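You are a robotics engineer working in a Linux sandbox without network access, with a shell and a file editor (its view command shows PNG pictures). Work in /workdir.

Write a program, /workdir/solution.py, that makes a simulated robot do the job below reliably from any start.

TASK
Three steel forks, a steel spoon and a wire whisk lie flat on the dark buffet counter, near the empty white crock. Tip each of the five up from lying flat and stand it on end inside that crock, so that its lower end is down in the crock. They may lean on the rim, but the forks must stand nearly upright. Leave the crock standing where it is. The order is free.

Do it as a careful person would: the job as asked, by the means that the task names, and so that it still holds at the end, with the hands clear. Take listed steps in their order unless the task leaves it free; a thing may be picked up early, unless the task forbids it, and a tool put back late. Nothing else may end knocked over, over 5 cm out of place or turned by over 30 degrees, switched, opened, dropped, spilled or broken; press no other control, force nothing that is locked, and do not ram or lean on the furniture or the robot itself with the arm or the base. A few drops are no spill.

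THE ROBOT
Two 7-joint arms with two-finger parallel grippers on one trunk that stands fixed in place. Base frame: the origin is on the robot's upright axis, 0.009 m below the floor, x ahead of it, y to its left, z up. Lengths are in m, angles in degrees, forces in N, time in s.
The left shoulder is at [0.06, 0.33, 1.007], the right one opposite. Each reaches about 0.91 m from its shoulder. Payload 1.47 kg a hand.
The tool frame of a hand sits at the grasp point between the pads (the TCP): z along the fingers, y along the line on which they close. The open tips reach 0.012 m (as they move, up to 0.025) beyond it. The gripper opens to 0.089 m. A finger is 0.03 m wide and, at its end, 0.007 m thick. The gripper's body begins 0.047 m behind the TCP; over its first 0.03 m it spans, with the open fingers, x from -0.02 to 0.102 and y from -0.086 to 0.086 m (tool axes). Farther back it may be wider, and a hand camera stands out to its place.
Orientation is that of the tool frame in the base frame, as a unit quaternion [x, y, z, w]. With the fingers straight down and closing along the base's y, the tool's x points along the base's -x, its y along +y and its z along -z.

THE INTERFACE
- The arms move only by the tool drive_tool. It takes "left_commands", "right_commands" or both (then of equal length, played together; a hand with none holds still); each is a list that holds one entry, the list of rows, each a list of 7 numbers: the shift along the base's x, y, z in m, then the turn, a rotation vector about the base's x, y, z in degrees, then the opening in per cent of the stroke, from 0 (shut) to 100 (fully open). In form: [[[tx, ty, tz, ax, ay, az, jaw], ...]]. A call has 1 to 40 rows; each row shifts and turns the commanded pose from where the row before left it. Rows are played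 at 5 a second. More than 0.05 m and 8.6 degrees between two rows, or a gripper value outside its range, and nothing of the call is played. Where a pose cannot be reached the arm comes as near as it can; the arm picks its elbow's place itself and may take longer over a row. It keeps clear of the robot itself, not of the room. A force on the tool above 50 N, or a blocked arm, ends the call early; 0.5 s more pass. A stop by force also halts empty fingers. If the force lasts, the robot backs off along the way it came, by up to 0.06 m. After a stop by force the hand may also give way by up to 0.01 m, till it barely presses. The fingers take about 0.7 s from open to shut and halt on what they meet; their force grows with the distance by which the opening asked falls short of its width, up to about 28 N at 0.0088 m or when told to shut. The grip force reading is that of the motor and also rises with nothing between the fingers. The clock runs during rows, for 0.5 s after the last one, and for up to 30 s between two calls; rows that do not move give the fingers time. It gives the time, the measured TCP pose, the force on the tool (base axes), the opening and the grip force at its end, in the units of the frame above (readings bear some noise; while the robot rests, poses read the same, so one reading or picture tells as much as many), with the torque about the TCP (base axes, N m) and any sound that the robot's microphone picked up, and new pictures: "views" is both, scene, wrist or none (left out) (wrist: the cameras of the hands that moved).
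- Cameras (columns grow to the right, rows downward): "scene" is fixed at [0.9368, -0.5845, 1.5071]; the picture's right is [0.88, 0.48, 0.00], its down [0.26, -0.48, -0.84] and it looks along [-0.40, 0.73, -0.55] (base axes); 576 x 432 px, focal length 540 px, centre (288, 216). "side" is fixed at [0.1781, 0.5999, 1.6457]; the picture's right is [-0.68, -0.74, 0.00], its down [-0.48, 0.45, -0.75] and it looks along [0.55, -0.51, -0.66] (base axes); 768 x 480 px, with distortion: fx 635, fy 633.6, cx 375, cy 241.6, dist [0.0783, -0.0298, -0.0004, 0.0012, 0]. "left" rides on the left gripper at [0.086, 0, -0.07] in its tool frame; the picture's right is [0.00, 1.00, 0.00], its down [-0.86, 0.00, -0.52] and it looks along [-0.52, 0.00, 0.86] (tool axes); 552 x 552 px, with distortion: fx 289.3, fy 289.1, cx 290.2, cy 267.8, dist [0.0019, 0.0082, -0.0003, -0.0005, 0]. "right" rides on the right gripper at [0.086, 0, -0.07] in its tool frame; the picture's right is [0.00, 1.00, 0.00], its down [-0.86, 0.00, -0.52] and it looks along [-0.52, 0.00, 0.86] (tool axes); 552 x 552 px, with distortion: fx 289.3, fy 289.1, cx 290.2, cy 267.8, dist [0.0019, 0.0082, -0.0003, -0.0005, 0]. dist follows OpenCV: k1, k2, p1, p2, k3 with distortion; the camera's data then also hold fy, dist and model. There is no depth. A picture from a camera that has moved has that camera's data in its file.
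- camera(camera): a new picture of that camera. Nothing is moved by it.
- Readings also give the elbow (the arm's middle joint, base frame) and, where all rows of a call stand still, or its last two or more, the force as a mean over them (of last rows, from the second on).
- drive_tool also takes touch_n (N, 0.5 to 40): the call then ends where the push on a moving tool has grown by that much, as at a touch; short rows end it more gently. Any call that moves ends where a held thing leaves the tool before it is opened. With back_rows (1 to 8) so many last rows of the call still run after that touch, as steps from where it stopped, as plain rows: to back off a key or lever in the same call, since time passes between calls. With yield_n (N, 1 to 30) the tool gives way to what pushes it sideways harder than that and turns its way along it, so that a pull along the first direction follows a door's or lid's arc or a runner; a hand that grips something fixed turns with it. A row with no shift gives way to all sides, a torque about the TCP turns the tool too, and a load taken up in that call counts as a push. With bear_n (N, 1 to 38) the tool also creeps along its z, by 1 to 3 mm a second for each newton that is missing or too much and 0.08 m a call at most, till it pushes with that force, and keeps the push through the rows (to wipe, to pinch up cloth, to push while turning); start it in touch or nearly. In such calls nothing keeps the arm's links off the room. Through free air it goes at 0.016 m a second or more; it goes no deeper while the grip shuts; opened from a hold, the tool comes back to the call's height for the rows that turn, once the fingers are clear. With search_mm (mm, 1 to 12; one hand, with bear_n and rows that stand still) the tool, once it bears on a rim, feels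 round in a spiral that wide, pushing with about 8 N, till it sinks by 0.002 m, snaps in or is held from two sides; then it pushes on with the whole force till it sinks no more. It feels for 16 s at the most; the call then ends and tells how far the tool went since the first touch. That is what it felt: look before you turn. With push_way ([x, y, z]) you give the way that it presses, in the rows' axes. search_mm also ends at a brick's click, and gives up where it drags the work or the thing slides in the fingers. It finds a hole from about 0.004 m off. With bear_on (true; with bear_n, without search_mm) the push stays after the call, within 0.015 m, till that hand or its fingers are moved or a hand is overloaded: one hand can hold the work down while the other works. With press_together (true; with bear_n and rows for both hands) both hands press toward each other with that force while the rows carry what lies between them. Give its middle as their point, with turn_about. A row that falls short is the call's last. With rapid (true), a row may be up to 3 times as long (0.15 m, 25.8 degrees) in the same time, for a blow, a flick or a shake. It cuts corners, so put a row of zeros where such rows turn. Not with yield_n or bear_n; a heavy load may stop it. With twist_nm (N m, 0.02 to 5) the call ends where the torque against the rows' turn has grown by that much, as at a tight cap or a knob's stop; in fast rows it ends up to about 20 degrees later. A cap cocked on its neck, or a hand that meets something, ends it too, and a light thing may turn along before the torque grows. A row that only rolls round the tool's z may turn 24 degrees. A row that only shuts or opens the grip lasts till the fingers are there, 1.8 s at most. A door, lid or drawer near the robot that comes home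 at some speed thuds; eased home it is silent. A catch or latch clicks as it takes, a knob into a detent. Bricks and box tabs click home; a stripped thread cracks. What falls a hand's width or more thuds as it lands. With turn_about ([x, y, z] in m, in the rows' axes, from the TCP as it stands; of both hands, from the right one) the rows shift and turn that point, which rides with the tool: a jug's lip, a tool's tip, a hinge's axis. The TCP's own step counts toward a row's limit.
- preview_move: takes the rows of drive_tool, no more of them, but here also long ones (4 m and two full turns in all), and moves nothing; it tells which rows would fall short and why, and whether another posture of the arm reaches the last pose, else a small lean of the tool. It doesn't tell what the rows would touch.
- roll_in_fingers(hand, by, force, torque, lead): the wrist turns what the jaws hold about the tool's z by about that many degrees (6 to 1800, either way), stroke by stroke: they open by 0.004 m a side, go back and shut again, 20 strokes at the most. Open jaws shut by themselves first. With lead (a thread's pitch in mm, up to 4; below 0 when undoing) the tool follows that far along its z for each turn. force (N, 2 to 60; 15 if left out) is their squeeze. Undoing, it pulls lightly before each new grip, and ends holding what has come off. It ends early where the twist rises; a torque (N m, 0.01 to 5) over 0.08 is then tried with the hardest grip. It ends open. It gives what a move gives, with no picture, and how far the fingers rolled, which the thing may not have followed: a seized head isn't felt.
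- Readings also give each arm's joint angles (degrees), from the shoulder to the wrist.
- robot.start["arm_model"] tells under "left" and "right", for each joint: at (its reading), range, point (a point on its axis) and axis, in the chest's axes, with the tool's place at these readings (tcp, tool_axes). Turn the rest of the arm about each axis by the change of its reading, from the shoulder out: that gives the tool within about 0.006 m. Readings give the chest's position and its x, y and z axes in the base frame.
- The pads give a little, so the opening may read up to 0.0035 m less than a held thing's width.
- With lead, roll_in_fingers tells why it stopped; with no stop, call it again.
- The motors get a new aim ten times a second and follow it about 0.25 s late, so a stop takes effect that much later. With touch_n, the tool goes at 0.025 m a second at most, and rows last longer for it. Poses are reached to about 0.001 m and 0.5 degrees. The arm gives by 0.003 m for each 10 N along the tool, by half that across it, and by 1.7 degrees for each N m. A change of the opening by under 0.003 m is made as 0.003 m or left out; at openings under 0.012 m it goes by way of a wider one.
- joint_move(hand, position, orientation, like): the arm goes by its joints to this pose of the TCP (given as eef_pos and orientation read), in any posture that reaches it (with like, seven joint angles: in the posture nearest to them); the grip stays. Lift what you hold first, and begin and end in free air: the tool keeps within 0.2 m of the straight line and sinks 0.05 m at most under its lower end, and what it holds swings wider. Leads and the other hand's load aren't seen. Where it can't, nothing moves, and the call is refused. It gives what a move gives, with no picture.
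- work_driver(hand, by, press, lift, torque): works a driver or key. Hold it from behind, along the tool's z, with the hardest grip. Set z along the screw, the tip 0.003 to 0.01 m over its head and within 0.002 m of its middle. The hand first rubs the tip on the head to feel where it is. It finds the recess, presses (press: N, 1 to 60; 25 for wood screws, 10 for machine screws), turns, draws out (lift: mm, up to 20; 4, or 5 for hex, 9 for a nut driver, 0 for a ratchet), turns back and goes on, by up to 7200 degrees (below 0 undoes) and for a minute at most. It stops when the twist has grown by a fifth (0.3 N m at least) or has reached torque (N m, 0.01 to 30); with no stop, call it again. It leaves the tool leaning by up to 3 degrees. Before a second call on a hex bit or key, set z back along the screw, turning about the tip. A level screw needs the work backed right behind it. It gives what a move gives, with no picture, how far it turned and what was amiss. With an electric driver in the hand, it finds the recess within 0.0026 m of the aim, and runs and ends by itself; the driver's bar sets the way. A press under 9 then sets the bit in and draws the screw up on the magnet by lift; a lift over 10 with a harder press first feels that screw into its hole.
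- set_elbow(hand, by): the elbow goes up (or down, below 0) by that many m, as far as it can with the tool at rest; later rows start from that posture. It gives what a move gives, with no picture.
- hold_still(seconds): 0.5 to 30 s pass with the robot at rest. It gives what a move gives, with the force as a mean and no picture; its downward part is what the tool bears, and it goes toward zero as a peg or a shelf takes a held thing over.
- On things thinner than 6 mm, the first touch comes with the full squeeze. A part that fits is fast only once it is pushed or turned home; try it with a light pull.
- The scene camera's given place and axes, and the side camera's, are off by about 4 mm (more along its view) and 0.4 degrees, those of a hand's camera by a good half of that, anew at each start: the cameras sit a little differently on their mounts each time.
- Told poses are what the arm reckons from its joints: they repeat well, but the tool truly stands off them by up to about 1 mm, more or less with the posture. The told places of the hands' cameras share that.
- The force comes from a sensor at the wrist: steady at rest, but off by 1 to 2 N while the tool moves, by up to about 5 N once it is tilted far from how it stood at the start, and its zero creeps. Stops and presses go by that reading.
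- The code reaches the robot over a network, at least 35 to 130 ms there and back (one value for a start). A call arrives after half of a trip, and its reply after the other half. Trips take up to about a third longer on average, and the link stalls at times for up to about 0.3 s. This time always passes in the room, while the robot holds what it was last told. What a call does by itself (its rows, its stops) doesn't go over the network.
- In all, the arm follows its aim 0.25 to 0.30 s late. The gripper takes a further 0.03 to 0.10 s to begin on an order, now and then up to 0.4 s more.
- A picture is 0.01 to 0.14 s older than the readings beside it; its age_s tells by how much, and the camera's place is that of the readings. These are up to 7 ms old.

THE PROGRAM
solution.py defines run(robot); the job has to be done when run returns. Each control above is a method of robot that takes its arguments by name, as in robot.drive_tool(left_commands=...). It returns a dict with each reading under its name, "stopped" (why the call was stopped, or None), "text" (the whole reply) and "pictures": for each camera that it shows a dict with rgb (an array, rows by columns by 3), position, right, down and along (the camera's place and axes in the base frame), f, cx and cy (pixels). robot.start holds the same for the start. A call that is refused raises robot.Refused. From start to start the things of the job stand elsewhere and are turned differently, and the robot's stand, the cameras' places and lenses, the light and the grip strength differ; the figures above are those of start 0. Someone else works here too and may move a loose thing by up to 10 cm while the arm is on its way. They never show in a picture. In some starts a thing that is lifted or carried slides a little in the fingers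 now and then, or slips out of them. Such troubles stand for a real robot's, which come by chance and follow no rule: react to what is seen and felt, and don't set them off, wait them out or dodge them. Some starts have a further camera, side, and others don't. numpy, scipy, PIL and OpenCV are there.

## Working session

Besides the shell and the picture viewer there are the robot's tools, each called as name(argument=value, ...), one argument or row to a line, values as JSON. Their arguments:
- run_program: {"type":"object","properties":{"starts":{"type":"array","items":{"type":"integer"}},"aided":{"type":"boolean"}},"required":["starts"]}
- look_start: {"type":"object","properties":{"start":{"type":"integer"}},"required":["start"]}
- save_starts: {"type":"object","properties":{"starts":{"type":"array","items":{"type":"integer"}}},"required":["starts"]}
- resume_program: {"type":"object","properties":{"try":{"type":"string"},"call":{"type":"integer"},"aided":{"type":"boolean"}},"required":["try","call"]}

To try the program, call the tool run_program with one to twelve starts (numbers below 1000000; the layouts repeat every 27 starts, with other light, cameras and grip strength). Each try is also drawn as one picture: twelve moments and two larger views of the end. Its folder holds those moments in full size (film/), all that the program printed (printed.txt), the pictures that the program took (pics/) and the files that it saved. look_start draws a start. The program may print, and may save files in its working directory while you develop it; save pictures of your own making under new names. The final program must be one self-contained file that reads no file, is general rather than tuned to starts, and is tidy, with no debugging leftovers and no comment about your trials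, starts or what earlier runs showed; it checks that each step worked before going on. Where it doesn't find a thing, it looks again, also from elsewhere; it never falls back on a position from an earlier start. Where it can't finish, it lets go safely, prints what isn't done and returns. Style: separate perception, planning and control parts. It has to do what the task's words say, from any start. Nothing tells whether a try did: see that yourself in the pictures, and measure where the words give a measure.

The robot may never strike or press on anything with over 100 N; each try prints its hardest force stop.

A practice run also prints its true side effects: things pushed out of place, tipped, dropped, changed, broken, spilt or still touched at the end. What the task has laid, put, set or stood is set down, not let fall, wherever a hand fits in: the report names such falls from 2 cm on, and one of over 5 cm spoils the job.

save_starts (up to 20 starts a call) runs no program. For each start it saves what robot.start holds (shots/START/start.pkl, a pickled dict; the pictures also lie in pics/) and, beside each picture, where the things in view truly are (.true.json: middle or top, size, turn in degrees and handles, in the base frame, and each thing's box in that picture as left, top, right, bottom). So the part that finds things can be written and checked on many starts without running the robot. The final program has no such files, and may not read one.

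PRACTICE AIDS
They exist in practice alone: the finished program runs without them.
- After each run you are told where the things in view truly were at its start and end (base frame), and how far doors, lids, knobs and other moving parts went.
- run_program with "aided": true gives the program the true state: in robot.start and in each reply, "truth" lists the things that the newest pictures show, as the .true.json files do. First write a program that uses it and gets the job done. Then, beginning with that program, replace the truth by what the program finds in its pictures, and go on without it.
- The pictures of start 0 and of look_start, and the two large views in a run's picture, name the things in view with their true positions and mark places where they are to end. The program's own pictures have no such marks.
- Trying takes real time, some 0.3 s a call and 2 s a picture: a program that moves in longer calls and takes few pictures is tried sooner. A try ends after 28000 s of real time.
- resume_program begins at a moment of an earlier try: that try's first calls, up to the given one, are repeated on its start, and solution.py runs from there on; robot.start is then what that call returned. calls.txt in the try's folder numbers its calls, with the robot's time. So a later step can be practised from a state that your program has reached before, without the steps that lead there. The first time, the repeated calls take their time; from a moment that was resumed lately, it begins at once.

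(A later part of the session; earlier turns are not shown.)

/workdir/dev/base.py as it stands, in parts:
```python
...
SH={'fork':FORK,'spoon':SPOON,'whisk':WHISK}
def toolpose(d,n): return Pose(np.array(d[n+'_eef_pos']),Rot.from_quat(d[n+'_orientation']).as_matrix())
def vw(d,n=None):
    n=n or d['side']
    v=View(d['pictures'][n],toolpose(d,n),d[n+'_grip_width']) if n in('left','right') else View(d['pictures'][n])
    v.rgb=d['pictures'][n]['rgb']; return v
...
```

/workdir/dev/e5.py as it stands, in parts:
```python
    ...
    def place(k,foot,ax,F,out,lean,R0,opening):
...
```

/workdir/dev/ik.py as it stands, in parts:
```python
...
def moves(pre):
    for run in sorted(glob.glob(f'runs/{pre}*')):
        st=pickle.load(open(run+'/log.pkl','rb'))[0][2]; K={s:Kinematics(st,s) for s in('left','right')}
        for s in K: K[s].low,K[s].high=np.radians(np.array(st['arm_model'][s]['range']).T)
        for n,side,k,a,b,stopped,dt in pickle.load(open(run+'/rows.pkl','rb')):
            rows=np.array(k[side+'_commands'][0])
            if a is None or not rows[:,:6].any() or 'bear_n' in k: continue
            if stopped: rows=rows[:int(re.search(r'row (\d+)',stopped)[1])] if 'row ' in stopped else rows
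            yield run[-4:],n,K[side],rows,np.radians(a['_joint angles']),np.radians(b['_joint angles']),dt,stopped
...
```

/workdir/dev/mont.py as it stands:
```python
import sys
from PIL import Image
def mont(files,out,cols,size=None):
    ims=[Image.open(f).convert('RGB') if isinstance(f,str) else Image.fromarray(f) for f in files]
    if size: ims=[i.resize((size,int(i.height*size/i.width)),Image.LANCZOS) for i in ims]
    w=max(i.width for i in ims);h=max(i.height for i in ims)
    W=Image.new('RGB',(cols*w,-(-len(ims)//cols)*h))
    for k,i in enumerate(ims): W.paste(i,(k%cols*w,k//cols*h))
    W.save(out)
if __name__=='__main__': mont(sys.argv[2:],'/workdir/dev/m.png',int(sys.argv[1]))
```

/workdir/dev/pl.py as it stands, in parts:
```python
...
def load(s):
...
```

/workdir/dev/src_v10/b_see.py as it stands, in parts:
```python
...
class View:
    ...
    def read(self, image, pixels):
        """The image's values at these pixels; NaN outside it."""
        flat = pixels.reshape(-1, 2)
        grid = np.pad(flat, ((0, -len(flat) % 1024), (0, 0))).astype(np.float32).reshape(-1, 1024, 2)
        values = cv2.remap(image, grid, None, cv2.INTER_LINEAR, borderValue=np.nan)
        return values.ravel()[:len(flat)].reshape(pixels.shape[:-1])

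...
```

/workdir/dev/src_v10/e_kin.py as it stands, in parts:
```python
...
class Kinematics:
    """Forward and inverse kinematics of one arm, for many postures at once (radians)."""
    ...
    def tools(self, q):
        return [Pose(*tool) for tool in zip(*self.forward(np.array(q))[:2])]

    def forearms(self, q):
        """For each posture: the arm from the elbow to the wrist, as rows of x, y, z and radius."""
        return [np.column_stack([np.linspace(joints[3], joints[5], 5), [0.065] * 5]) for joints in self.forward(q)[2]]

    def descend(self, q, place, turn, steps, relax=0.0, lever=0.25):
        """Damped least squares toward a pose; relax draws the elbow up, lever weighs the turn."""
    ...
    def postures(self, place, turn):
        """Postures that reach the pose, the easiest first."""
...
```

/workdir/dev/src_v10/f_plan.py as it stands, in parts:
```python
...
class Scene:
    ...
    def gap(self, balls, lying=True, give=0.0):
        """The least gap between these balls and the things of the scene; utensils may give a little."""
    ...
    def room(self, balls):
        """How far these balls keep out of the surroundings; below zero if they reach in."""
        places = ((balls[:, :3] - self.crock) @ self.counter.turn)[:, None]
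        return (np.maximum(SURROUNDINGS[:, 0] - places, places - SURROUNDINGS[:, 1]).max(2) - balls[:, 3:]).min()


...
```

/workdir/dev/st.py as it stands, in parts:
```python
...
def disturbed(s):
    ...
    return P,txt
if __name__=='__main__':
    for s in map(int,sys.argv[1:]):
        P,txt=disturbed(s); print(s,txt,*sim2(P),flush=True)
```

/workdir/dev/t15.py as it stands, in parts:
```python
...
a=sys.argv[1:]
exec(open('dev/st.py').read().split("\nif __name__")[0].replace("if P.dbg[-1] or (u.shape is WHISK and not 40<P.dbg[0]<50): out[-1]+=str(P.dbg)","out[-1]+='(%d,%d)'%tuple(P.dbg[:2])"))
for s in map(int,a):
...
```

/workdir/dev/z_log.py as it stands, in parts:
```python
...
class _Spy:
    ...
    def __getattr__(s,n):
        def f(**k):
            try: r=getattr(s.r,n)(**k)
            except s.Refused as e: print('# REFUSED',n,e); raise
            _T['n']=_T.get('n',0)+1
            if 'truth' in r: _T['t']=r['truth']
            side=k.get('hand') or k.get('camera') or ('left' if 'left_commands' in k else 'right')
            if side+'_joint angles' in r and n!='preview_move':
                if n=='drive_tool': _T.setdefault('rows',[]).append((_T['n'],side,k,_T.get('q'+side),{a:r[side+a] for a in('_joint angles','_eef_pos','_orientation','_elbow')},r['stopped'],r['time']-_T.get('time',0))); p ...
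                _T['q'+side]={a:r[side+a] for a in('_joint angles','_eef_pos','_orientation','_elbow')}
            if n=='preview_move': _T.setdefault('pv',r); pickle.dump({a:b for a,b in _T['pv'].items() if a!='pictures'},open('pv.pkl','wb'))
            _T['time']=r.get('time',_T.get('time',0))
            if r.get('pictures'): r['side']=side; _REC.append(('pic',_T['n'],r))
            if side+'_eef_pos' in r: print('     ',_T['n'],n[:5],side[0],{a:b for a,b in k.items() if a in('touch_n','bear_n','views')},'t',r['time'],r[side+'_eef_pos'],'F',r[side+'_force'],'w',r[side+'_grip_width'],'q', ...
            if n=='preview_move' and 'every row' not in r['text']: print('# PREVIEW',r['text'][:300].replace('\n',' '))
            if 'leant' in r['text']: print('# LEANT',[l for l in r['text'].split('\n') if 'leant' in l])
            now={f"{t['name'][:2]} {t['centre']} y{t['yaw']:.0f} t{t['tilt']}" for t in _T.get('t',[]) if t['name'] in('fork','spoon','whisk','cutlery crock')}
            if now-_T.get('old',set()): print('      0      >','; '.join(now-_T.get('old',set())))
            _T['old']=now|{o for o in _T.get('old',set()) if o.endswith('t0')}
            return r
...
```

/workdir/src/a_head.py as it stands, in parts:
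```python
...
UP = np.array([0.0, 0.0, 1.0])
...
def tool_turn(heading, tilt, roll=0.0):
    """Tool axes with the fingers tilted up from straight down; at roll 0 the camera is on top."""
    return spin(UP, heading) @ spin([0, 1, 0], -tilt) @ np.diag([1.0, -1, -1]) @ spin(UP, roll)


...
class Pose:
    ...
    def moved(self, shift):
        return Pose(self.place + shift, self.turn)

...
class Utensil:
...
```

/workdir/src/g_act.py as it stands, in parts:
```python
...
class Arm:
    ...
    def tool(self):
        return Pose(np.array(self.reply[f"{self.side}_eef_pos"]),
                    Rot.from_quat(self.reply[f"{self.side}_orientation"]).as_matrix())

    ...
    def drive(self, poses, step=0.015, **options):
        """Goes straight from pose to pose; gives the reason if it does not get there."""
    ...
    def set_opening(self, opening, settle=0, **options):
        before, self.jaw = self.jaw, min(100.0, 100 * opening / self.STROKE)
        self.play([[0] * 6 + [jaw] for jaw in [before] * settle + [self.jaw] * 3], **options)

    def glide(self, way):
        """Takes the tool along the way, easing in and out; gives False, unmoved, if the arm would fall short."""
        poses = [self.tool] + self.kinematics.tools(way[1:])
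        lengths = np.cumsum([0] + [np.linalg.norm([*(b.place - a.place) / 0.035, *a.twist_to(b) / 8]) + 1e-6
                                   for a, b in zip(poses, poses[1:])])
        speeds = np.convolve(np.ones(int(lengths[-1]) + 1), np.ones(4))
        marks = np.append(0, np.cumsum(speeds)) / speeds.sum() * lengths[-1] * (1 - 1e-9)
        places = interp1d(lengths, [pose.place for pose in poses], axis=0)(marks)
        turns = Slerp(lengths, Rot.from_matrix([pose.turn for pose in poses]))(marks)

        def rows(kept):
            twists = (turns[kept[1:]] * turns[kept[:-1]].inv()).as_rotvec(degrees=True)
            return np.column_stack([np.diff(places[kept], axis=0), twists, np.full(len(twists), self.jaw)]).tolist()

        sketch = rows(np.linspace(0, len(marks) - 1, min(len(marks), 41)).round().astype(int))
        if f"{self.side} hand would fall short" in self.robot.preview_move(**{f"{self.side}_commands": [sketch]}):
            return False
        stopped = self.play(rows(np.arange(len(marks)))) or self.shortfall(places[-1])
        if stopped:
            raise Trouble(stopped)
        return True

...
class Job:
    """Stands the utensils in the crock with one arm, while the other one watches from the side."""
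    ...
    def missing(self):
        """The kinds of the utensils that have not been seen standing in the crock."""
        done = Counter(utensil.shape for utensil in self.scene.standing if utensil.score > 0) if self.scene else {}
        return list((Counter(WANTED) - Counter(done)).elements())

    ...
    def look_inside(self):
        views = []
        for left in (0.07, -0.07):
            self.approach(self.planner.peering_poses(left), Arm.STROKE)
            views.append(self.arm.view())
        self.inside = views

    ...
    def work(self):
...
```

```bash
cd /workdir && cat dev/base.py | cut -c1-200 | head -8; sed -n 1,25p dev/pl.py | cut -c1-240; cat > dev/fk.py <<'E'
# whole job with a kinematic stand-in robot; perception stubbed
exec(open('dev/st.py').read().split("if __name__=='__main__':\n    for s in map")[0])
class Fake:
    class Refused(Exception): pass
    def __init__(s,st,side,q):
        s.start,s.side,s.q,s.w=st,side,q,0.0887; s.K=Kinematics(st,side); s.K.low,s.K.high=np.radians(np.array(st['arm_model'][side]['range']).T); s.room=(9,''); s.gap=(9,''); s.ev=[]; s.tag=''; s.hold=0
    def reply(s,stopped=None):
        t=s.K.tools([s.q])[0]; return {'stopped':stopped,s.side+'_eef_pos':t.place.tolist(),s.side+'_orientation':Rot.from_matrix(t.turn).as_quat(),s.side+'_joint angles':np.degrees(s.q),s.side+'_grip_width':s.w}
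    def run(s,rows):
        q=s.q[None]; t=s.K.tools(q)[0]; Q=[]; E=0
        for r in np.array(rows):
            for _ in range(2):
                t=Pose(t.place+r[:3]/2,Rot.from_rotvec(r[3:6]/2,degrees=True).as_matrix()@t.turn); q,e=s.K.descend(q,t.place,t.turn,3); Q.append(q[0]); E=max(E,e[0])
        return np.array(Q),E
    def note(s,Q):
        f=np.vstack(s.K.forearms(Q)); s.room=min(s.room,(s.scene.room(f),s.tag)); s.gap=min(s.gap,(s.scene.gap(f),s.tag)); s.q=Q[-1]
    def drive_tool(s,**k):
        rows=k[s.side+'_commands'][0]; Q,E=s.run(rows); s.note(Q); s.w=max(rows[-1][6]*0.000887,s.hold if rows[-1][6]==0 else 0)
        if rows[-1][6]: s.hold=0
        if E>0.004: s.ev.append(f'SHORT{E*1000:.0f}:{s.tag}')
        return s.reply()
    def preview_move(s,**k): return {s.side+' hand would fall short':1} if s.run(k[s.side+'_commands'][0])[1]>0.003 else {}
    def joint_move(s,like,**k):
        if s.hold: s.ev.append('J:'+s.tag)
        s.note(np.linspace(s.q,np.radians(like),20)); return s.reply()
class J(Job):
    def __init__(s,P,st):
        side='left' if P.arm.shoulder[1]>0 else 'right'; sc=P.scene
        s.robot=R=Fake(st,side,P.arm.postures(sc.counter.place+0.22*UP,tool_turn(P.outward,45))[0]); R.scene=sc
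        s.arm=Arm(R,side); s.arm.reply=R.reply(); s.arm.view=lambda:None; s.scene,s.planner,s.touched,s.inside=sc,P,True,[]
    def take_up_stations(s): pass
    def survey(s,r): s.robot.tag='peer'; s.look_inside()
    def pinch(s,g): s.arm.drive([g.tool]); s.robot.hold=g.width; s.arm.set_opening(0)
    clasp=pinch
    def inspect(s,g): return True
    def lower(s,p): s.robot.tag+='.low'; s.arm.drive(p.way_in[1:]+p.way_over); s.robot.ev+=[f'[{p.cost:.0f}]']*int(p.cost>9); return True
    def insert(s,g,p): s.robot.tag+='.ins'; return Job.insert(s,g,p)
    def confirm(s,e): s.robot.tag='peer'; e.score=1; s.scene.standing.append(e); s.look_inside()
    def stand(s,u,g): s.robot.tag='C' if g.by_wires else u.shape.name[0].upper(); s.robot.ev.append(s.robot.tag); Job.stand(s,u,g)
    def shift(s,u,g,l): s.robot.tag=u.shape.name[0]; s.robot.ev.append(s.robot.tag); Job.shift(s,u,g,l)
    def slide(s,g,l):
        s.robot.tag='drag'; s.robot.ev.append('drag'); Job.slide(s,g,l); u=min(s.scene.lying,key=lambda u:np.linalg.norm(u.pose.place-(g.tool@g.held.pose).place)); u.pose=u.pose.moved(l.tool.place-g.tool.place)
fit_utensil=lambda u,*a:Utensil(u.shape,u.pose.moved(0*UP),1.0)
_print=print
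if __name__=='__main__':
    for n in map(int,sys.argv[1:]):
        P,txt=disturbed(n); j=J(P,pickle.load(open(f'shots/{n%27}/start.pkl','rb'))); R=j.robot; print=lambda t:R.ev.append('!'+t[15:40]+'!'); t=time.time()
        for u in P.scene.lying: u.score=1
        j.work(); _print(n,R.side[0],'room %.0f %s gap %.0f %s |'%(R.room[0]*1000,R.room[1],R.gap[0]*1000,R.gap[1]),*R.ev,'MISSING'*bool(j.missing()),'%.0fs'%(time.time()-t),flush=True)
E
export OMP_NUM_THREADS=1 OPENBLAS_NUM_THREADS=1; (python3 dev/fk.py $(seq 0 13) > /tmp/a.txt 2>&1 &  python3 dev/fk.py $(seq 14 26) > /tmp/b.txt 2>&1; wait); cat /tmp/a.txt /tmp/b.txt
```

```text
import pickle,json,glob,time,sys,os
sys.path.insert(0,'/workdir/dev')
from mont import mont
exec(''.join(open(f).read() for f in sorted(glob.glob('/workdir/src/*.py'))))
SH={'fork':FORK,'spoon':SPOON,'whisk':WHISK}
def toolpose(d,n): return Pose(np.array(d[n+'_eef_pos']),Rot.from_quat(d[n+'_orientation']).as_matrix())
def vw(d,n=None):
    n=n or d['side']
exec(open('dev/base.py').read())
def load(s):
    d=pickle.load(open(f'shots/{s}/start.pkl','rb')); T={}
    for f in glob.glob(f'shots/{s}/pics/*.true.json'):
        for t in json.load(open(f))['things']: T[(t['name'],tuple(t.get('centre',())))]=t
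    T=list(T.values()); C,U=truths(T)
    h=[-3,-3,-3,-2,-39,-5,-4,7,-47,6,-4,5,-3,-3,-51,6,6,6,4,6,6,-4,-5,-1,-4,6,0][s%27]
    k=min((Kinematics(d,n) for n in('left','right')),key=lambda k:np.linalg.norm(k.shoulder-C))
    U.sort(key=lambda u:[SPOON,WHISK,FORK].index(u.shape))
    return Planner(k,Scene(Pose(C-0.25*level(h),spin(UP,h)),C,U,[],np.array([[9,9,9,0.1]])))
def gd(P,g):
    x=g.tool.turn[:,0]
    return f'hd {wrap(heading_of(x)-P.outward):.0f} tl {np.degrees(np.arcsin(x[2])):.0f} j7 {np.degrees(g.posture[6]):.0f}'
def sim(P,verbose=True):
    sc=P.scene; near=P.arm.postures(sc.counter.place+0.22*UP,tool_turn(P.outward,45))[0]; out=[]
    for step in range(20):
        if not sc.lying: break
        t=time.time(); act=None
        first=[u for u in sc.lying if u.shape is sc.lying[0].shape]
        for kind,us in (('s',first),('t',sc.lying),('s',sc.lying[len(first):])):
            for u in us:
                if kind=='s': act=P.end_grasp(u,near)
                elif u in first or (u.shape is not WHISK and not P.overhangs(u)): act=P.transfer(u,near)
                if act: break
            if act: break
0 l room -6 C gap 73 C.ins.low | s S C f F f F f F  19s
1 l room 44 F.ins.low gap 99 W | s S W f F f F f F  7s
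2 l room 37 C gap 70 C.ins.low | s S C f F f F f F  6s
3 l room 41 C gap 71 C.ins.low | s S C f F f F f F  6s
4 r room 40 s gap 94 C | f s S w C F f F f F  18s
5 l room 49 F.ins.low gap 81 F | s S W f F f F f F  6s
6 l room 85 peer gap 74 F | s S W f F f F f F  6s
7 l room 106 s gap 71 C.ins.low | s S C f F f F f F  6s
8 r room 75 s gap 60 f | s S C f F f F f F  9s
9 l room 97 C gap 68 C.ins.low | s S C f F f F f F  6s
10 l room 64 peer gap 85 W | s S W f F f F SHORT12:F.ins.low f F  7s
11 l room 70 s gap 72 C.ins.low | s S C f F f F f F  7s
12 l room 41 C gap 67 C.ins.low | s S C f F f F f F  7s
13 l room 48 C gap 70 C.ins.low | s S C f F f F J:F.ins J:F.ins J:F.ins f F  8s
14 r room 81 S.ins.low gap 93 C | s S w C f F f F f F  30s
15 l room 41 C gap 70 C.ins.low | s S C f F f F f F  6s
16 l room 58 C gap 71 C.ins.low | s S C f F f F f F  7s
17 l room 106 s gap 75 F | s S W f F f F f F  6s
18 l room 66 C gap 74 C.ins.low | s S C f F f F f F  7s
19 l room 69 s gap 67 C.ins.low | s S C f F f F f F  6s
20 l room 96 s gap 73 F | s S W f F f F f F  6s
21 l room 75 W gap 77 F | s S W f F f F J:F.ins J:F.ins J:F.ins f F  7s
22 l room 27 C gap 70 C.ins.low | s S C f F f F f F  7s
23 l room 76 peer gap 68 C.ins.low | s S C f F f F SHORT10:F.ins.low f F J:F.ins J:F.ins J:F.ins J:F.ins J:F.ins J:F.ins  7s
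24 l room 54 C gap 71 C.ins.low | s S C f F f F f F  6s
25 l room 94 F.ins.low gap 75 F | s S W f F f F f F  6s
26 l room 37 C gap 67 C.ins.low | s S C f F f F J:F.ins J:F.ins J:F.ins f F  7s
```

```bash
cd /workdir && cat src/a_head.py src/e_kin.py src/f_plan.py
```

```text
"""Stands three forks, a spoon and a whisk on end in the cutlery crock.

The arm nearer to the crock finds the things with its hand camera; the other one watches the crock
from the side. A fork or spoon is first laid with its handle out over the counter's edge, where the
fingers can take the handle's whole end. Each utensil is tipped up just over the counter, lowered
into the crock until the floor is felt, leant toward the rim, let go and checked from two sides.
The spoon and the whisk lean on the far rim. The forks go in last, with their feet close to the
wall, which keeps them nearly upright. After a step that failed, the counter is searched anew.

Lengths are in m and angles in degrees, joint angles in radians.
"""
import copy
import itertools
from collections import Counter
from dataclasses import dataclass, field, replace
from functools import partial

import cv2
import numpy as np
from scipy import ndimage
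from scipy.interpolate import interp1d
from scipy.spatial.distance import cdist
from scipy.spatial.transform import Rotation as Rot, Slerp

# ======================================================================================
# Geometry and the shapes of the things
# ======================================================================================

UP = np.array([0.0, 0.0, 1.0])
CROCK_RADIUS, CROCK_BORE, CROCK_HEIGHT, CROCK_FLOOR = 0.0545, 0.049, 0.135, 0.004


def unit(v):
    return v / np.linalg.norm(v, axis=-1, keepdims=True)


def level(heading):
    """The level unit vector(s) of that heading."""
    a = np.radians(heading)
    return np.stack([np.cos(a), np.sin(a), np.zeros_like(a)], -1)


def heading_of(v):
    return np.degrees(np.arctan2(v[..., 1], v[..., 0]))


def wrap(angle):
    return (angle + 180) % 360 - 180


def spin(axis, angle):
    return Rot.from_rotvec(np.multiply.outer(angle, axis), degrees=True).as_matrix()


def tool_turn(heading, tilt, roll=0.0):
    """Tool axes with the fingers tilted up from straight down; at roll 0 the camera is on top."""
    return spin(UP, heading) @ spin([0, 1, 0], -tilt) @ np.diag([1.0, -1, -1]) @ spin(UP, roll)


@dataclass
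class Pose:
    place: np.ndarray
    turn: np.ndarray

    def __call__(self, points):
        return np.asarray(points) @ self.turn.T + self.place

    def __matmul__(self, other):
        return Pose(self(other.place), self.turn @ other.turn)

    def inverse(self):
        return Pose(-self.place @ self.turn, self.turn.T)

    def moved(self, shift):
        return Pose(self.place + shift, self.turn)

    def twist_to(self, other):
        return Rot.from_matrix(other.turn @ self.turn.T).as_rotvec(degrees=True)


@dataclass(frozen=True)
class Shape:
    """A utensil as it lies: x runs from the handle's end to the head, z is up from the counter.

    Shapes of one name are equal, whichever face they lie on.
    """
    name: str
    x: list = field(compare=False)
    half_widths: list = field(compare=False)
    heights: list = field(compare=False)
    face: Pose = field(compare=False, default_factory=lambda: Pose(np.zeros(3), np.eye(3)))

    @property
    def foot(self):
        """The station of the end that goes down into the crock."""
        return self.x[0 if self is WHISK else -1]

    @property
    def turned_over(self):
        return self.face.turn[2, 2] < 0

    @property
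    def on_edge(self):
        return abs(self.face.turn[2, 1]) > 0.3

    def half_width(self, x):
        return np.interp(x, self.x, self.half_widths)

    def slope(self, x):
        return (self.half_width(x + 0.001) - self.half_width(x - 0.001)) / 0.002

    def spine(self, x, side=0):
        """Points on its middle line at these stations, or on its right (-1) or left (1) edge."""
        return self.face(np.stack([x, side * self.half_width(x), np.interp(x, self.x, self.heights)], -1))

    def stations(self, count):
        return np.linspace(self.x[0] + 0.002, self.x[-1] - 0.002, count)

    def faces(self):
        """The ways a fork or spoon can lie: as usual, turned over onto its heavier end, or on either edge."""
        yield self
        handle, neck = self.x[1:3]
        heavy = handle if self is FORK else self.x[-1]
        for contacts in (([heavy, heavy, neck], np.array([1, -1, 1])),
                         ([handle, HEAD, neck], 1), ([handle, HEAD, neck], -1)):
            a, b, c = self.spine(*contacts)
            normal = np.cross(b - a, c - a)
            turn = Rot.align_vectors([UP, [1, 0, 0]], [unit(-normal * normal[2]), [1, 0, 0]], [1e4, 1])[0].as_matrix()
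            yield replace(self, face=Pose((0.0015 - turn[2] @ a) * UP, turn))


HEAD = 0.06  # the station at which a fork or spoon is widest
FORK = Shape("fork", [-0.085, -0.076, 0.0155, 0.036, 0.052, 0.085],
             [0.0045, 0.0078, 0.004, 0.010, 0.0117, 0.0112],
             [0.002, 0.002, 0.0125, 0.0055, 0.0025, 0.003])
SPOON = Shape("spoon", [-0.083, -0.073, 0.018, 0.040, 0.047, 0.061, 0.073, 0.081, 0.083],
              [0.0045, 0.008, 0.004, 0.006, 0.0125, 0.0175, 0.0165, 0.0105, 0.007],
              [0.002, 0.003, 0.013, 0.0055, 0.007, 0.007, 0.007, 0.008, 0.008])
WHISK = Shape("whisk", [-0.144, -0.133, -0.019, -0.015, 0.020, 0.060, 0.085, 0.105, 0.125, 0.138, 0.144],
              [0.005, 0.010, 0.010, 0.005, 0.011, 0.022, 0.0265, 0.027, 0.021, 0.012, 0.002],
              [0.009, 0.010, 0.018, 0.018, 0.020, 0.023, 0.025, 0.026, 0.028, 0.029, 0.029])
HANDLE_END = Shape("handle's end", [-0.084, -0.075, -0.048], [0.0045, 0.0078, 0.0067], [0.002, 0.002, 0.005])
FLATWARE = [*FORK.faces(), *SPOON.faces()]
WANTED = [SPOON, WHISK, FORK, FORK, FORK]  # in the order in which they go into the crock


@dataclass(eq=False)
class Utensil:
    shape: Shape
    pose: Pose
    score: float = 0.0

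    def at(self, x):
        return self.pose(self.shape.spine(x))

    def spine(self, count=15):
        return self.at(self.shape.stations(count))

    def swung(self, station, angle):
        """The utensil with its head tipped down about that station."""
        pivot, turn = self.shape.spine(station), spin([0, 1, 0], angle)
        return replace(self, pose=self.pose @ Pose(pivot - turn @ pivot, turn))

    def overlap(self, other):
        """The share of its length that runs within the other utensil, seen from above."""
        gaps = cdist(self.spine()[:, :2], other.spine(40)[:, :2])
        return (gaps < other.shape.half_width(other.shape.stations(40)) + 0.005).any(1).mean()


# ======================================================================================
# Planning
# ======================================================================================

class Kinematics:
    """Forward and inverse kinematics of one arm, for many postures at once (radians)."""

    def __init__(self, start, side):
        model = start["arm_model"][side]
        chest, axes = np.array(start["chest position"]), np.array(start["chest axes"])
        self.at = np.radians(model["at"])
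        low, high = np.array(model["range"]).T
        self.low = np.radians(np.maximum(low + 10, [-180, -180, -180, 30, -115, -52, -180]))
        self.high = np.radians(np.minimum(high - 10, [180, 180, 180, 180, 115, 180, 180]))
        self.points = chest + np.array(model["point"]) @ axes
        self.axes = np.array(model["axis"]) @ axes
        self.axes /= np.linalg.norm(self.axes, axis=1, keepdims=True)
        self.tcp = chest + np.array(model["tcp"]) @ axes
        self.tool = Rot.from_matrix((np.array(model["tool_axes"]) @ axes).T).as_matrix()
        self.shoulder = self.points[0]
        self.cross = np.array([np.cross(np.eye(3), a) for a in self.axes])

    def forward(self, q):
        """TCP places, tool axes, joint places and joint axes for the postures q (n x 7)."""
        turn, shift = np.tile(np.eye(3), (len(q), 1, 1)), np.zeros((len(q), 3))
        points, axes = [], []
        for point, axis, k, angle in zip(self.points, self.axes, self.cross, (q - self.at).T):
            points.append(turn @ point + shift)
            axes.append(turn @ axis)
            angle = angle[:, None, None]
            turn = turn @ (np.eye(3) + np.sin(angle) * k + (1 - np.cos(angle)) * (k @ k))
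            shift = points[-1] - turn @ point
        return turn @ self.tcp + shift, turn @ self.tool, np.stack(points, 1), np.stack(axes, 1)

    def tools(self, q):
        return [Pose(*tool) for tool in zip(*self.forward(np.array(q))[:2])]

    def forearms(self, q):
        """For each posture: the arm from the elbow to the wrist, as rows of x, y, z and radius."""
        return [np.column_stack([np.linspace(joints[3], joints[5], 5), [0.065] * 5]) for joints in self.forward(q)[2]]

    def descend(self, q, place, turn, steps, relax=0.0, lever=0.25):
        """Damped least squares toward a pose; relax draws the elbow up, lever weighs the turn."""
        for step in range(steps + 1):
            tcp, tool, points, axes = self.forward(q)
            twist = Rot.from_matrix(turn @ tool.transpose(0, 2, 1)).as_rotvec()
            error = np.hstack([place - tcp, lever * twist])
            if step == steps:
                return q, np.linalg.norm(error, axis=1)
            jac = np.concatenate([np.cross(axes, tcp[:, None] - points), lever * axes], 2)
            wish = -relax * (step < steps - 6) * self.strain_slope(q)
            rest = error - np.einsum("nji,nj->ni", jac, wish)
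            normal = jac.transpose(0, 2, 1) @ jac + 2e-4 * np.eye(6)
            change = wish + (jac @ np.linalg.solve(normal, rest[..., None]))[..., 0]
            change /= np.maximum(1, np.abs(change).max(1, keepdims=True) / 0.4)
            q = np.clip(q + change, self.low, self.high)

    EASE = np.array([0.0, 0.0, 0.6, 0.0, 0.25, 0.0, 0.0])

    def overshoot(self, q):
        return q - np.clip(q, self.low + 0.3, self.high - 0.3)

    def strain(self, q):
        return (self.EASE * q**2 + 4 * self.overshoot(q)**2).sum(-1)

    def strain_slope(self, q):
        return self.EASE * q + 4 * self.overshoot(q)

    def postures(self, place, turn):
        """Postures that reach the pose, the easiest first."""
        d = place - self.shoulder
        heading = np.arctan2(d[1], d[0]) * np.sign(self.axes[0][2])
        seeds = np.array([[heading, 0.3, 0, 1.8, q5, 0.5, q7] for q5 in (-1, 0, 1) for q7 in (-2.2, 0, 2.2)])
        q, error = self.descend(seeds, place, turn, 40, 0.3)
        q = q[error < 5e-4]
        return q[np.argsort(self.strain(q))]


def hand_balls(opening):
    """The gripper as rows of x, y, z and radius in the tool's axes."""
    pad, tip = opening / 2, 0.025 - 1.6 * opening ** 2
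    balls = [(0.09, 0, -0.08, 0.026), (0.06, 0, -0.115, 0.02), (-0.043, 0, -0.098, 0.023)]
    balls += [(0, 0, z, 0.042) for z in (-0.11, -0.15, -0.19, -0.23, -0.27)]
    for side in (-1, 1):
        balls += [(x, side * (pad + 0.004), tip - 0.004, 0.004) for x in (-0.011, 0, 0.011)]
        balls += [(x, side * (pad + 0.006), z, 0.006) for x in (-0.009, 0.009) for z in (0.006, -0.01)]
        balls += [(0, side * (pad + 0.016), -0.03, 0.016), (0, side * (0.035 + pad / 2), -0.055, 0.02),
                  (0, side * 0.02, -0.075, 0.034)]
    return np.array(balls)


def utensil_balls(utensil):
    """The utensil as rows of x, y, z and radius."""
    if utensil.shape is WHISK:
        x = WHISK.stations(24)
        return np.column_stack([utensil.at(x), WHISK.half_width(x)])
    points = utensil.pose(outline(utensil.shape, 20)[0])
    return np.column_stack([points, np.full(len(points), 0.0015)])


def carried(balls, pose):
    return np.column_stack([pose(balls[:, :3]), balls[:, 3]])


# The buffet's other things may stand anywhere in these boxes: their low and high corners,
# reckoned from the crock into the counter, to the left and up.
SURROUNDINGS = np.array([[(0.125, -1, 0.1), (1, 1, 1)],  # cereal dispensers
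                         [(-0.65, 0.4, -1), (1, 1, 0.34)],  # milk jug, fruit bowl and chafing dish
                         [(0, -1, -1), (1, -0.16, 0.2)],  # toaster
                         [(-0.29, -1, -1), (-0.03, -0.21, 0.03)],  # bread board
                         [(-0.17, -1, -1), (-0.05, -0.25, 0.1)]])  # loaves


@dataclass
class Scene:
    """What is known of the room."""
    counter: Pose
    crock: np.ndarray
    lying: list
    standing: list
    idle_hand: np.ndarray

    def gap(self, balls, lying=True, give=0.0):
        """The least gap between these balls and the things of the scene; utensils may give a little."""
        centres, radii = balls[:, :3], balls[:, 3]
        x, y, z = (centres - self.crock).T
        beside = np.maximum(np.hypot(x, y) - CROCK_RADIUS - 0.004, CROCK_BORE - np.hypot(x, y))
        gaps = [np.hypot(beside.clip(0), (z - CROCK_HEIGHT).clip(0))]
        others = np.vstack([self.idle_hand] + [utensil_balls(u) for u in self.standing + self.lying * lying])
        gaps.append((cdist(centres, others[:, :3]) - others[:, 3]).min(1) + give)
        return (np.min(gaps + [z] * lying, 0) - radii).min()

    def room(self, balls):
        """How far these balls keep out of the surroundings; below zero if they reach in."""
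        places = ((balls[:, :3] - self.crock) @ self.counter.turn)[:, None]
        return (np.maximum(SURROUNDINGS[:, 0] - places, places - SURROUNDINGS[:, 1]).max(2) - balls[:, 3:]).min()


@dataclass
class Grasp:
    tool: Pose  # where the fingers shut
    held: Utensil  # in the tool's axes
    station: float  # where along the utensil the fingers hold it
    opening: float
    grounded: bool = False  # the fingertips shut along the counter
    posture: np.ndarray = None  # with the tool at HOVER above its pose

    @property
    def foot(self):
        return self.held.shape.foot

    @property
    def width(self):
        return min(self.opening, 2 * self.held.shape.half_width(self.station))

    @property
    def by_wires(self):
        return self.held.shape is WHISK and self.station > 0

    @property
    def slack(self):
        """How much wider the fingers open to let go in the crock."""
        return 0.048 if self.by_wires else 0.007

    def balls(self):
        return np.vstack([hand_balls(self.width), utensil_balls(self.held)])


@dataclass
class Step:
    action: str  # "stand", "shift" or "slide"
    utensil: Utensil
    grasp: Grasp
    laid: Grasp = None  # the same grasp where the utensil is left on the counter


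@dataclass
class Insertion:
    way_in: list  # tool poses from above the rim to the crock's floor
    way_over: list  # from there toward the rim
    way_out: list
    standing: Utensil  # as it comes to rest
    posture: np.ndarray  # at the first pose
    cost: float


HOVER = 0.06
SAME_POSTURE = 2.0  # no joint differs by more between postures with the wrist wound the same way
FINGER_CORNER = np.array([-0.015, 0.0, 0.024])
BRINK = -0.045  # the station of a fork or spoon that is laid on the counter's edge
# Where on the rim each kind leans, by choice: bearings from the far side toward the left.
RESTS = {SPOON: (-45, -65, -25, 60, -110, 180), WHISK: (45, 65, 20, 0, -45),
< truncated lines 363-476 >
...nked((cost + intrusion(grasp) / 0.005, grasp) for cost, grasp in choices):
            poses = [grasp.tool.moved(HOVER * UP), grasp.tool]
            above, down = (carried(hand_balls(grasp.opening), pose) for pose in poses)
            if min(others.room(above) + 0.005, others.gap(above, False), others.gap(down, False)) > 0.001:
                grasp.posture = self.posture_for(poses, near)
                if grasp.posture is not None:
                    yield grasp

    def overhangs(self, utensil):
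        """Whether the handle lies flat and stands out far enough for the fingers to pass the counter's edge."""
        end, brink = self.scene.counter.inverse()(utensil.at(np.array([utensil.shape.x[0], BRINK])))[:, 0]
        return end < -0.028 and brink - end > 0.03 and not utensil.shape.on_edge

    def end_grasp(self, utensil, near, pose=None):
        """The best grasp to stand the utensil in the crock with, as it lies or from that pose; or None."""
        laid = Utensil(utensil.shape, pose or utensil.pose)
        if laid.shape is not WHISK and not self.overhangs(laid):
            return None
        choices = self.whisk_grasps(laid) if laid.shape is WHISK else self.handle_grasps(laid)
        grasps = (grasp for grasp in self.doable(choices, utensil, near) if self.variety or self.forgiving(grasp))
        plans = ((self.insertion(grasp, grasp.posture), grasp) for grasp in grasps)
        found = list(itertools.islice((pair for pair in plans if pair[0]), 1 if laid.shape is WHISK else 3))
        return min(found, key=lambda pair: pair[0].cost)[1] if found else None

    def forgiving(self, grasp):
        """Whether there is still a way into the crock if a whisk held by its wires swings a little."""
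        swung = replace(grasp, held=grasp.held.swung(grasp.station, 7))
        return not grasp.by_wires or self.insertion(swung, grasp.posture) is not None

    def brink_poses(self, utensil):
        """Places for a fork or spoon with its handle out over the counter's edge."""
        counter = self.scene.counter
        for left, swing in itertools.product(np.arange(-0.18, 0.31, 0.02), (0, -15, 15)):
            turn = spin(UP, swing) @ counter.turn
            pose = Pose(counter([0, left, 0]) - BRINK * turn[:, 0], turn)
            yield np.linalg.norm(pose.place - utensil.pose.place) / 0.05 + abs(left) / 0.15 + abs(swing) / 15, pose

    def lengthwise_poses(self, whisk):
        """Places for the whisk at which it points toward the arm or away from it."""
        counter, swings = self.scene.counter, (0, 25, -25, 180, 155, -155)
        for inland, left, swing in itertools.product((0.13, 0.16), (0.14, 0.18, 0.22, 0.26), swings):
            pose = Pose(counter([inland, left, 0]), spin(UP, swing) @ counter.turn)
            yield np.linalg.norm(pose.place - whisk.pose.place) / 0.05 + abs(whisk.pose.twist_to(pose)[2]) / 40, pose

    def handier_poses(self, utensil):
        """Places on the counter that are nearer to the arm than where the utensil lies."""
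        reach = np.linalg.norm(utensil.pose.place - self.arm.shoulder)
        for inland, left in itertools.product((0.005, 0.045), np.arange(-0.15, 0.28, 0.03)):
            place = self.scene.counter([utensil.shape.x[-1] + inland, left, 0])
            if np.linalg.norm(place - self.arm.shoulder) < reach - 0.03:
                yield np.linalg.norm(place - self.arm.shoulder) / 0.03, Pose(place, utensil.pose.turn)

    def standing_step(self, utensil, near):
        """Takes the utensil from where it lies into the crock, if that can be done."""
        grasp = self.end_grasp(utensil, near)
        return grasp and Step("stand", utensil, grasp)

    def shifting_step(self, utensil, near):
        """Lays the utensil where its end is easier to take, if that can be done."""
        grasps = list(itertools.islice(self.doable(self.lifting_grasps(utensil), utensil, near), 6))
        ready = self.lengthwise_poses(utensil) if utensil.shape is WHISK else self.brink_poses(utensil)
        for choices, final in ((ready, True), (self.handier_poses(utensil), False)):
            for pose in self.ranked(choices):
                if not self.roomy(utensil_balls(Utensil(utensil.shape, pose)), utensil, 0.02):
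                    continue
                for grasp in grasps:
                    laid = replace(grasp, tool=pose @ grasp.held.pose.inverse())
                    if any(self.doable([(0, laid)], utensil, grasp.posture)):
                        if not final or self.end_grasp(utensil, laid.posture, pose):
                            return Step("shift", utensil, grasp, laid)
                        break
        return None

    def sliding_step(self, utensil, near):
        """Presses on a utensil that is hard to lift, and slides it toward the open counter."""
        if not self.variety and any(self.doable(self.lifting_grasps(utensil), utensil, near)):
            return None
        counter, others = self.scene.counter, self.around(utensil)
        least = min(0.003, others.gap(utensil_balls(utensil), False) - 0.001)
        toward = heading_of(counter([0.1, 0.05, 0]) - utensil.pose.place)
        ways = level(toward + np.array([0, 35, -35, 70, -70, 105, -105]))
        for grasp in self.doable(self.pressing_grasps(utensil), utensil, near):
            for shift in np.vstack([0.06 * ways, 0.02 * ways]):
                swept = np.vstack([carried(grasp.balls(), grasp.tool.moved(part)) for part in np.linspace(0, shift, 7)])
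                laid = replace(grasp, tool=grasp.tool.moved(shift))
                if (counter.inverse()(utensil.pose.place + shift)[0] > 0.04 and others.gap(swept, False) > least
                        and any(self.doable([(0, laid)], utensil, grasp.posture))):
                    return Step("slide", utensil, grasp, laid)
        return None

    def next_step(self, near):
        """A step for the kind of utensil that is due, or one that makes room for it; or None."""
        lying = self.ranked((WANTED.index(u.shape) * 5 - self.overhangs(u), u) for u in self.scene.lying)
        due = [u for u in lying if u.shape == lying[0].shape]
        inland = [u for u in lying if u.shape is not WHISK and not self.overhangs(u)]
        for plan, utensils in self.ranked([(0, (self.standing_step, due)), (4, (self.shifting_step, due + inland)),
                                           (5, (self.sliding_step, due + inland)), (9, (self.standing_step, lying)),
                                           (10, (self.shifting_step, lying))]):
            for utensil in dict.fromkeys(utensils):
                step = plan(utensil, near)
                if step:
                    return step
        return None

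    @staticmethod
    def upright(grasp, foot, heading, toward=0.0, lean=0.0):
        """The tool's pose with the utensil on that foot, leaning that way, and the fingers on that heading."""
        low, high = grasp.held.at(grasp.foot), grasp.held.at(-grasp.foot)
        turn = Rot.align_vectors([UP, level(heading)], [unit(high - low), UP], [1e4, 1])[0].as_matrix()
        turn = spin(level(toward + 90), lean) @ turn
        return Pose(foot - turn @ low, turn)

    def resting_lean(self, grasp, foot, heading, toward):
        """How far the utensil leans that way until it touches the crock's wall."""
        balls = carried(utensil_balls(grasp.held), self.upright(grasp, np.zeros(3), heading))
        leans = np.arange(0, 40, 0.25)
        x, y, z = (balls[:, :3] @ spin(level(toward + 90), -leans) + foot - self.scene.crock).T
        touching = (np.hypot(x, y) + balls[:, 3:] > CROCK_BORE) & (z < CROCK_HEIGHT + 0.004)
        return leans[touching.any(0).argmax()]

    def stances(self, grasp):
        """Ways for the held utensil to stand: its foot, the fingers' heading, the way it leans, the
        share of that lean through which the fingers guide it, and how far others may have to give."""
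        shape = grasp.held.shape
        taken = [other.at(other.shape.foot) for other in self.scene.standing + self.blocked]
        face = heading_of((self.upright(grasp, np.zeros(3), 0) @ grasp.held.pose).turn[:, 2])
        for (rank, bearing), heading in itertools.product(enumerate(RESTS[shape]), range(-50, 51, 10)):
            askew = 0 if grasp.by_wires else wrap(2 * (heading + face - bearing)) / 2
            aslant = 0 if shape == SPOON else askew  # only the spoon rolls on its foot
            toward, inset = self.outward + bearing + aslant, INSETS[shape] + 0.007 * abs(np.tan(np.radians(aslant)))
            foot = self.at_crock(*CROCK_BORE * level(bearing)[:2], CROCK_FLOOR) - inset * level(toward)
            crowding = sum(max(0, 0.02 - np.linalg.norm((foot - other)[:2])) for other in taken)
            for guided, give in itertools.product(GUIDED[shape], (0, 0.004, 0.008)):
                cost = rank + abs(askew) / 20 + abs(heading) / 30 + 3 * (1 - guided) + (give + crowding) / 0.0005
                if abs(askew) <= 40:
                    yield cost, (cost, foot, self.outward + heading, toward, guided, give)

    def insertion(self, grasp, near, within=np.inf):
        """The best way to stand the held utensil in a free place in the crock, or None."""
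        def clear(balls, poses, margin):
            swept = np.vstack([carried(balls, pose) for pose in poses])
            return min(self.scene.gap(swept, False, give), self.scene.room(swept)) > margin

        out_of_reach = set()
        for cost, foot, heading, toward, guided, give in self.ranked(self.stances(grasp)):
            lean = self.resting_lean(grasp, foot, heading, toward)
            way_over = [self.upright(grasp, foot, heading, toward, share * guided * lean) for share in (0.3, 0.65, 1)]
            back = way_over[-1].moved(-0.06 * way_over[-1].turn[:, 2])
            way_out = [back, back.moved(0.04 * UP - 0.04 * level(self.outward))]
            if not (clear(utensil_balls(grasp.held), way_over, 0.001)
                    and clear(hand_balls(grasp.width + grasp.slack), way_over[-1:] + way_out, 0.003)):
                continue
            for tilt_back in (0, 8, 16):
                way_in = [self.upright(grasp, foot + (CROCK_HEIGHT + 0.01) * UP, heading, self.outward, -tilt_back),
                          self.upright(grasp, foot + 0.06 * UP, heading), way_over[0].moved(0.012 * UP), way_over[0]]
                if (*foot, heading, tilt_back) not in out_of_reach and clear(grasp.balls(), way_in, 0.002):
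                    posture = self.posture_for(way_in + way_over[-1:] + way_out, near, within)
                    if posture is not None:
                        rest = self.upright(grasp, foot, heading, toward, lean) @ grasp.held.pose
                        return Insertion(way_in, way_over[1:], way_out, Utensil(grasp.held.shape, rest), posture, cost)
                    out_of_reach.add((*foot, heading, tilt_back))
        return None

    def at_crock(self, ahead, left, up):
        return self.scene.crock + spin(UP, self.outward) @ [ahead, left, up]

    def tipping_poses(self, grasp, heading):
        """Poses with the held utensil on end just over the counter, near where it lay.

        It leans away from the counter's edge, so that it would not topple to the floor.
        """
        ahead, left, _ = (grasp.tool(grasp.held.pose.place) - self.scene.crock) @ spin(UP, self.outward)
        if grasp.by_wires:  # the counter bears the handle meanwhile, or it would turn in the fingers
            choices = itertools.product((0, 25, -25), (15, 30), (left, 0.16), (0.02, 0.06, -0.02, 0.1))
            return [self.upright(grasp, self.at_crock(ahead - back, side, 0.007), heading + veer, heading + veer, lean)
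                    for veer, lean, side, back in choices]
        inland = heading_of(self.scene.counter.turn[:, 0])
        choices = itertools.product((0.03, 0.075), (-0.11, -0.15), (np.clip(left, -0.08, 0.15), -0.08),
                                    ((50, 20), (-60, 20), (0, 0)), (0, -25, 25))
        return [self.upright(grasp, self.at_crock(ahead, side, up), heading + veer,
                             inland + aside * np.sign(side + 0.045), lean)
                for up, ahead, side, (aside, lean), veer in choices]

    def peering_poses(self, left):
        """Poses from which the hand's camera looks over the rim into the crock."""
        return [Pose(self.at_crock(ahead, left, up), tool_turn(self.outward - 200 * left, tilt))
                for ahead in (-0.14, -0.18) for up in (0.22, 0.27) for tilt in (55, 45)]

    def sweep(self, postures, balls):
        """For each posture: the middle of the hand's load on the plan, and its lowest height."""
        centres = np.array([tool(balls[:, :3]) for tool in self.arm.tools(postures)])
        return np.column_stack([centres[..., :2].mean(1), (centres[..., 2] - balls[:, 3]).min(1)])

    def passable(self, way, balls):
        """Whether the load and the forearm keep clear all the way, or as clear as at its ends."""
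        def gaps(postures):
            for tool, forearm in zip(self.arm.tools(postures), self.arm.forearms(postures)):
                moving = np.vstack([carried(balls, tool), forearm])
                yield self.scene.gap(moving), self.scene.room(moving)

        margins = np.min([(0.015, 0.015), *gaps(way[[0, -1]])], 0) - 0.003
        return all((pair > margins).all() for pair in gaps(way))

    def routes(self, start, goal, balls):
        """Ways, as rows of postures, that lead to the goal without touching anything.

        The joints turn evenly while the middle of the hand's load goes straight and its lowest
        point changes height evenly; where that is blocked the way bulges up, aside or toward the robot.
        """
        straight = np.linspace(*self.sweep([start, goal], balls), 25)
        bulges = itertools.product((0, -0.05, -0.1, -0.16), (0, 0.06, -0.06, 0.12, -0.12), (0, 0.03, 0.08, 0.15))
        for bulge in sorted(bulges, key=np.linalg.norm):
            way = np.linspace(start, goal, len(straight))
            wanted = straight + np.outer(np.sin(np.linspace(0, np.pi, len(way))), spin(UP, self.outward) @ bulge)
            for _ in range(3):
                tcp, turn = self.arm.forward(way)[:2]
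                way[1:-1] = self.arm.descend(way, tcp + wanted - self.sweep(way, balls), turn, 4, lever=0.05)[0][1:-1]
            if self.passable(way, balls):
                yield way

    def stops(self, way, balls):
        """As few postures of the way as keep to it when the joints turn evenly from one to the next."""
        wanted = self.sweep(way, balls)
        for count in range(len(way), 1, -1):
            leg = np.linspace(way[0], way[count - 1], count)
            if (np.abs(self.sweep(leg, balls) - wanted[:count]) < [0.1, 0.1, 0.02]).all() and self.passable(leg, balls):
                break
        return [leg[-1]] + (self.stops(way[count - 1:], balls) if count < len(way) else [])
```

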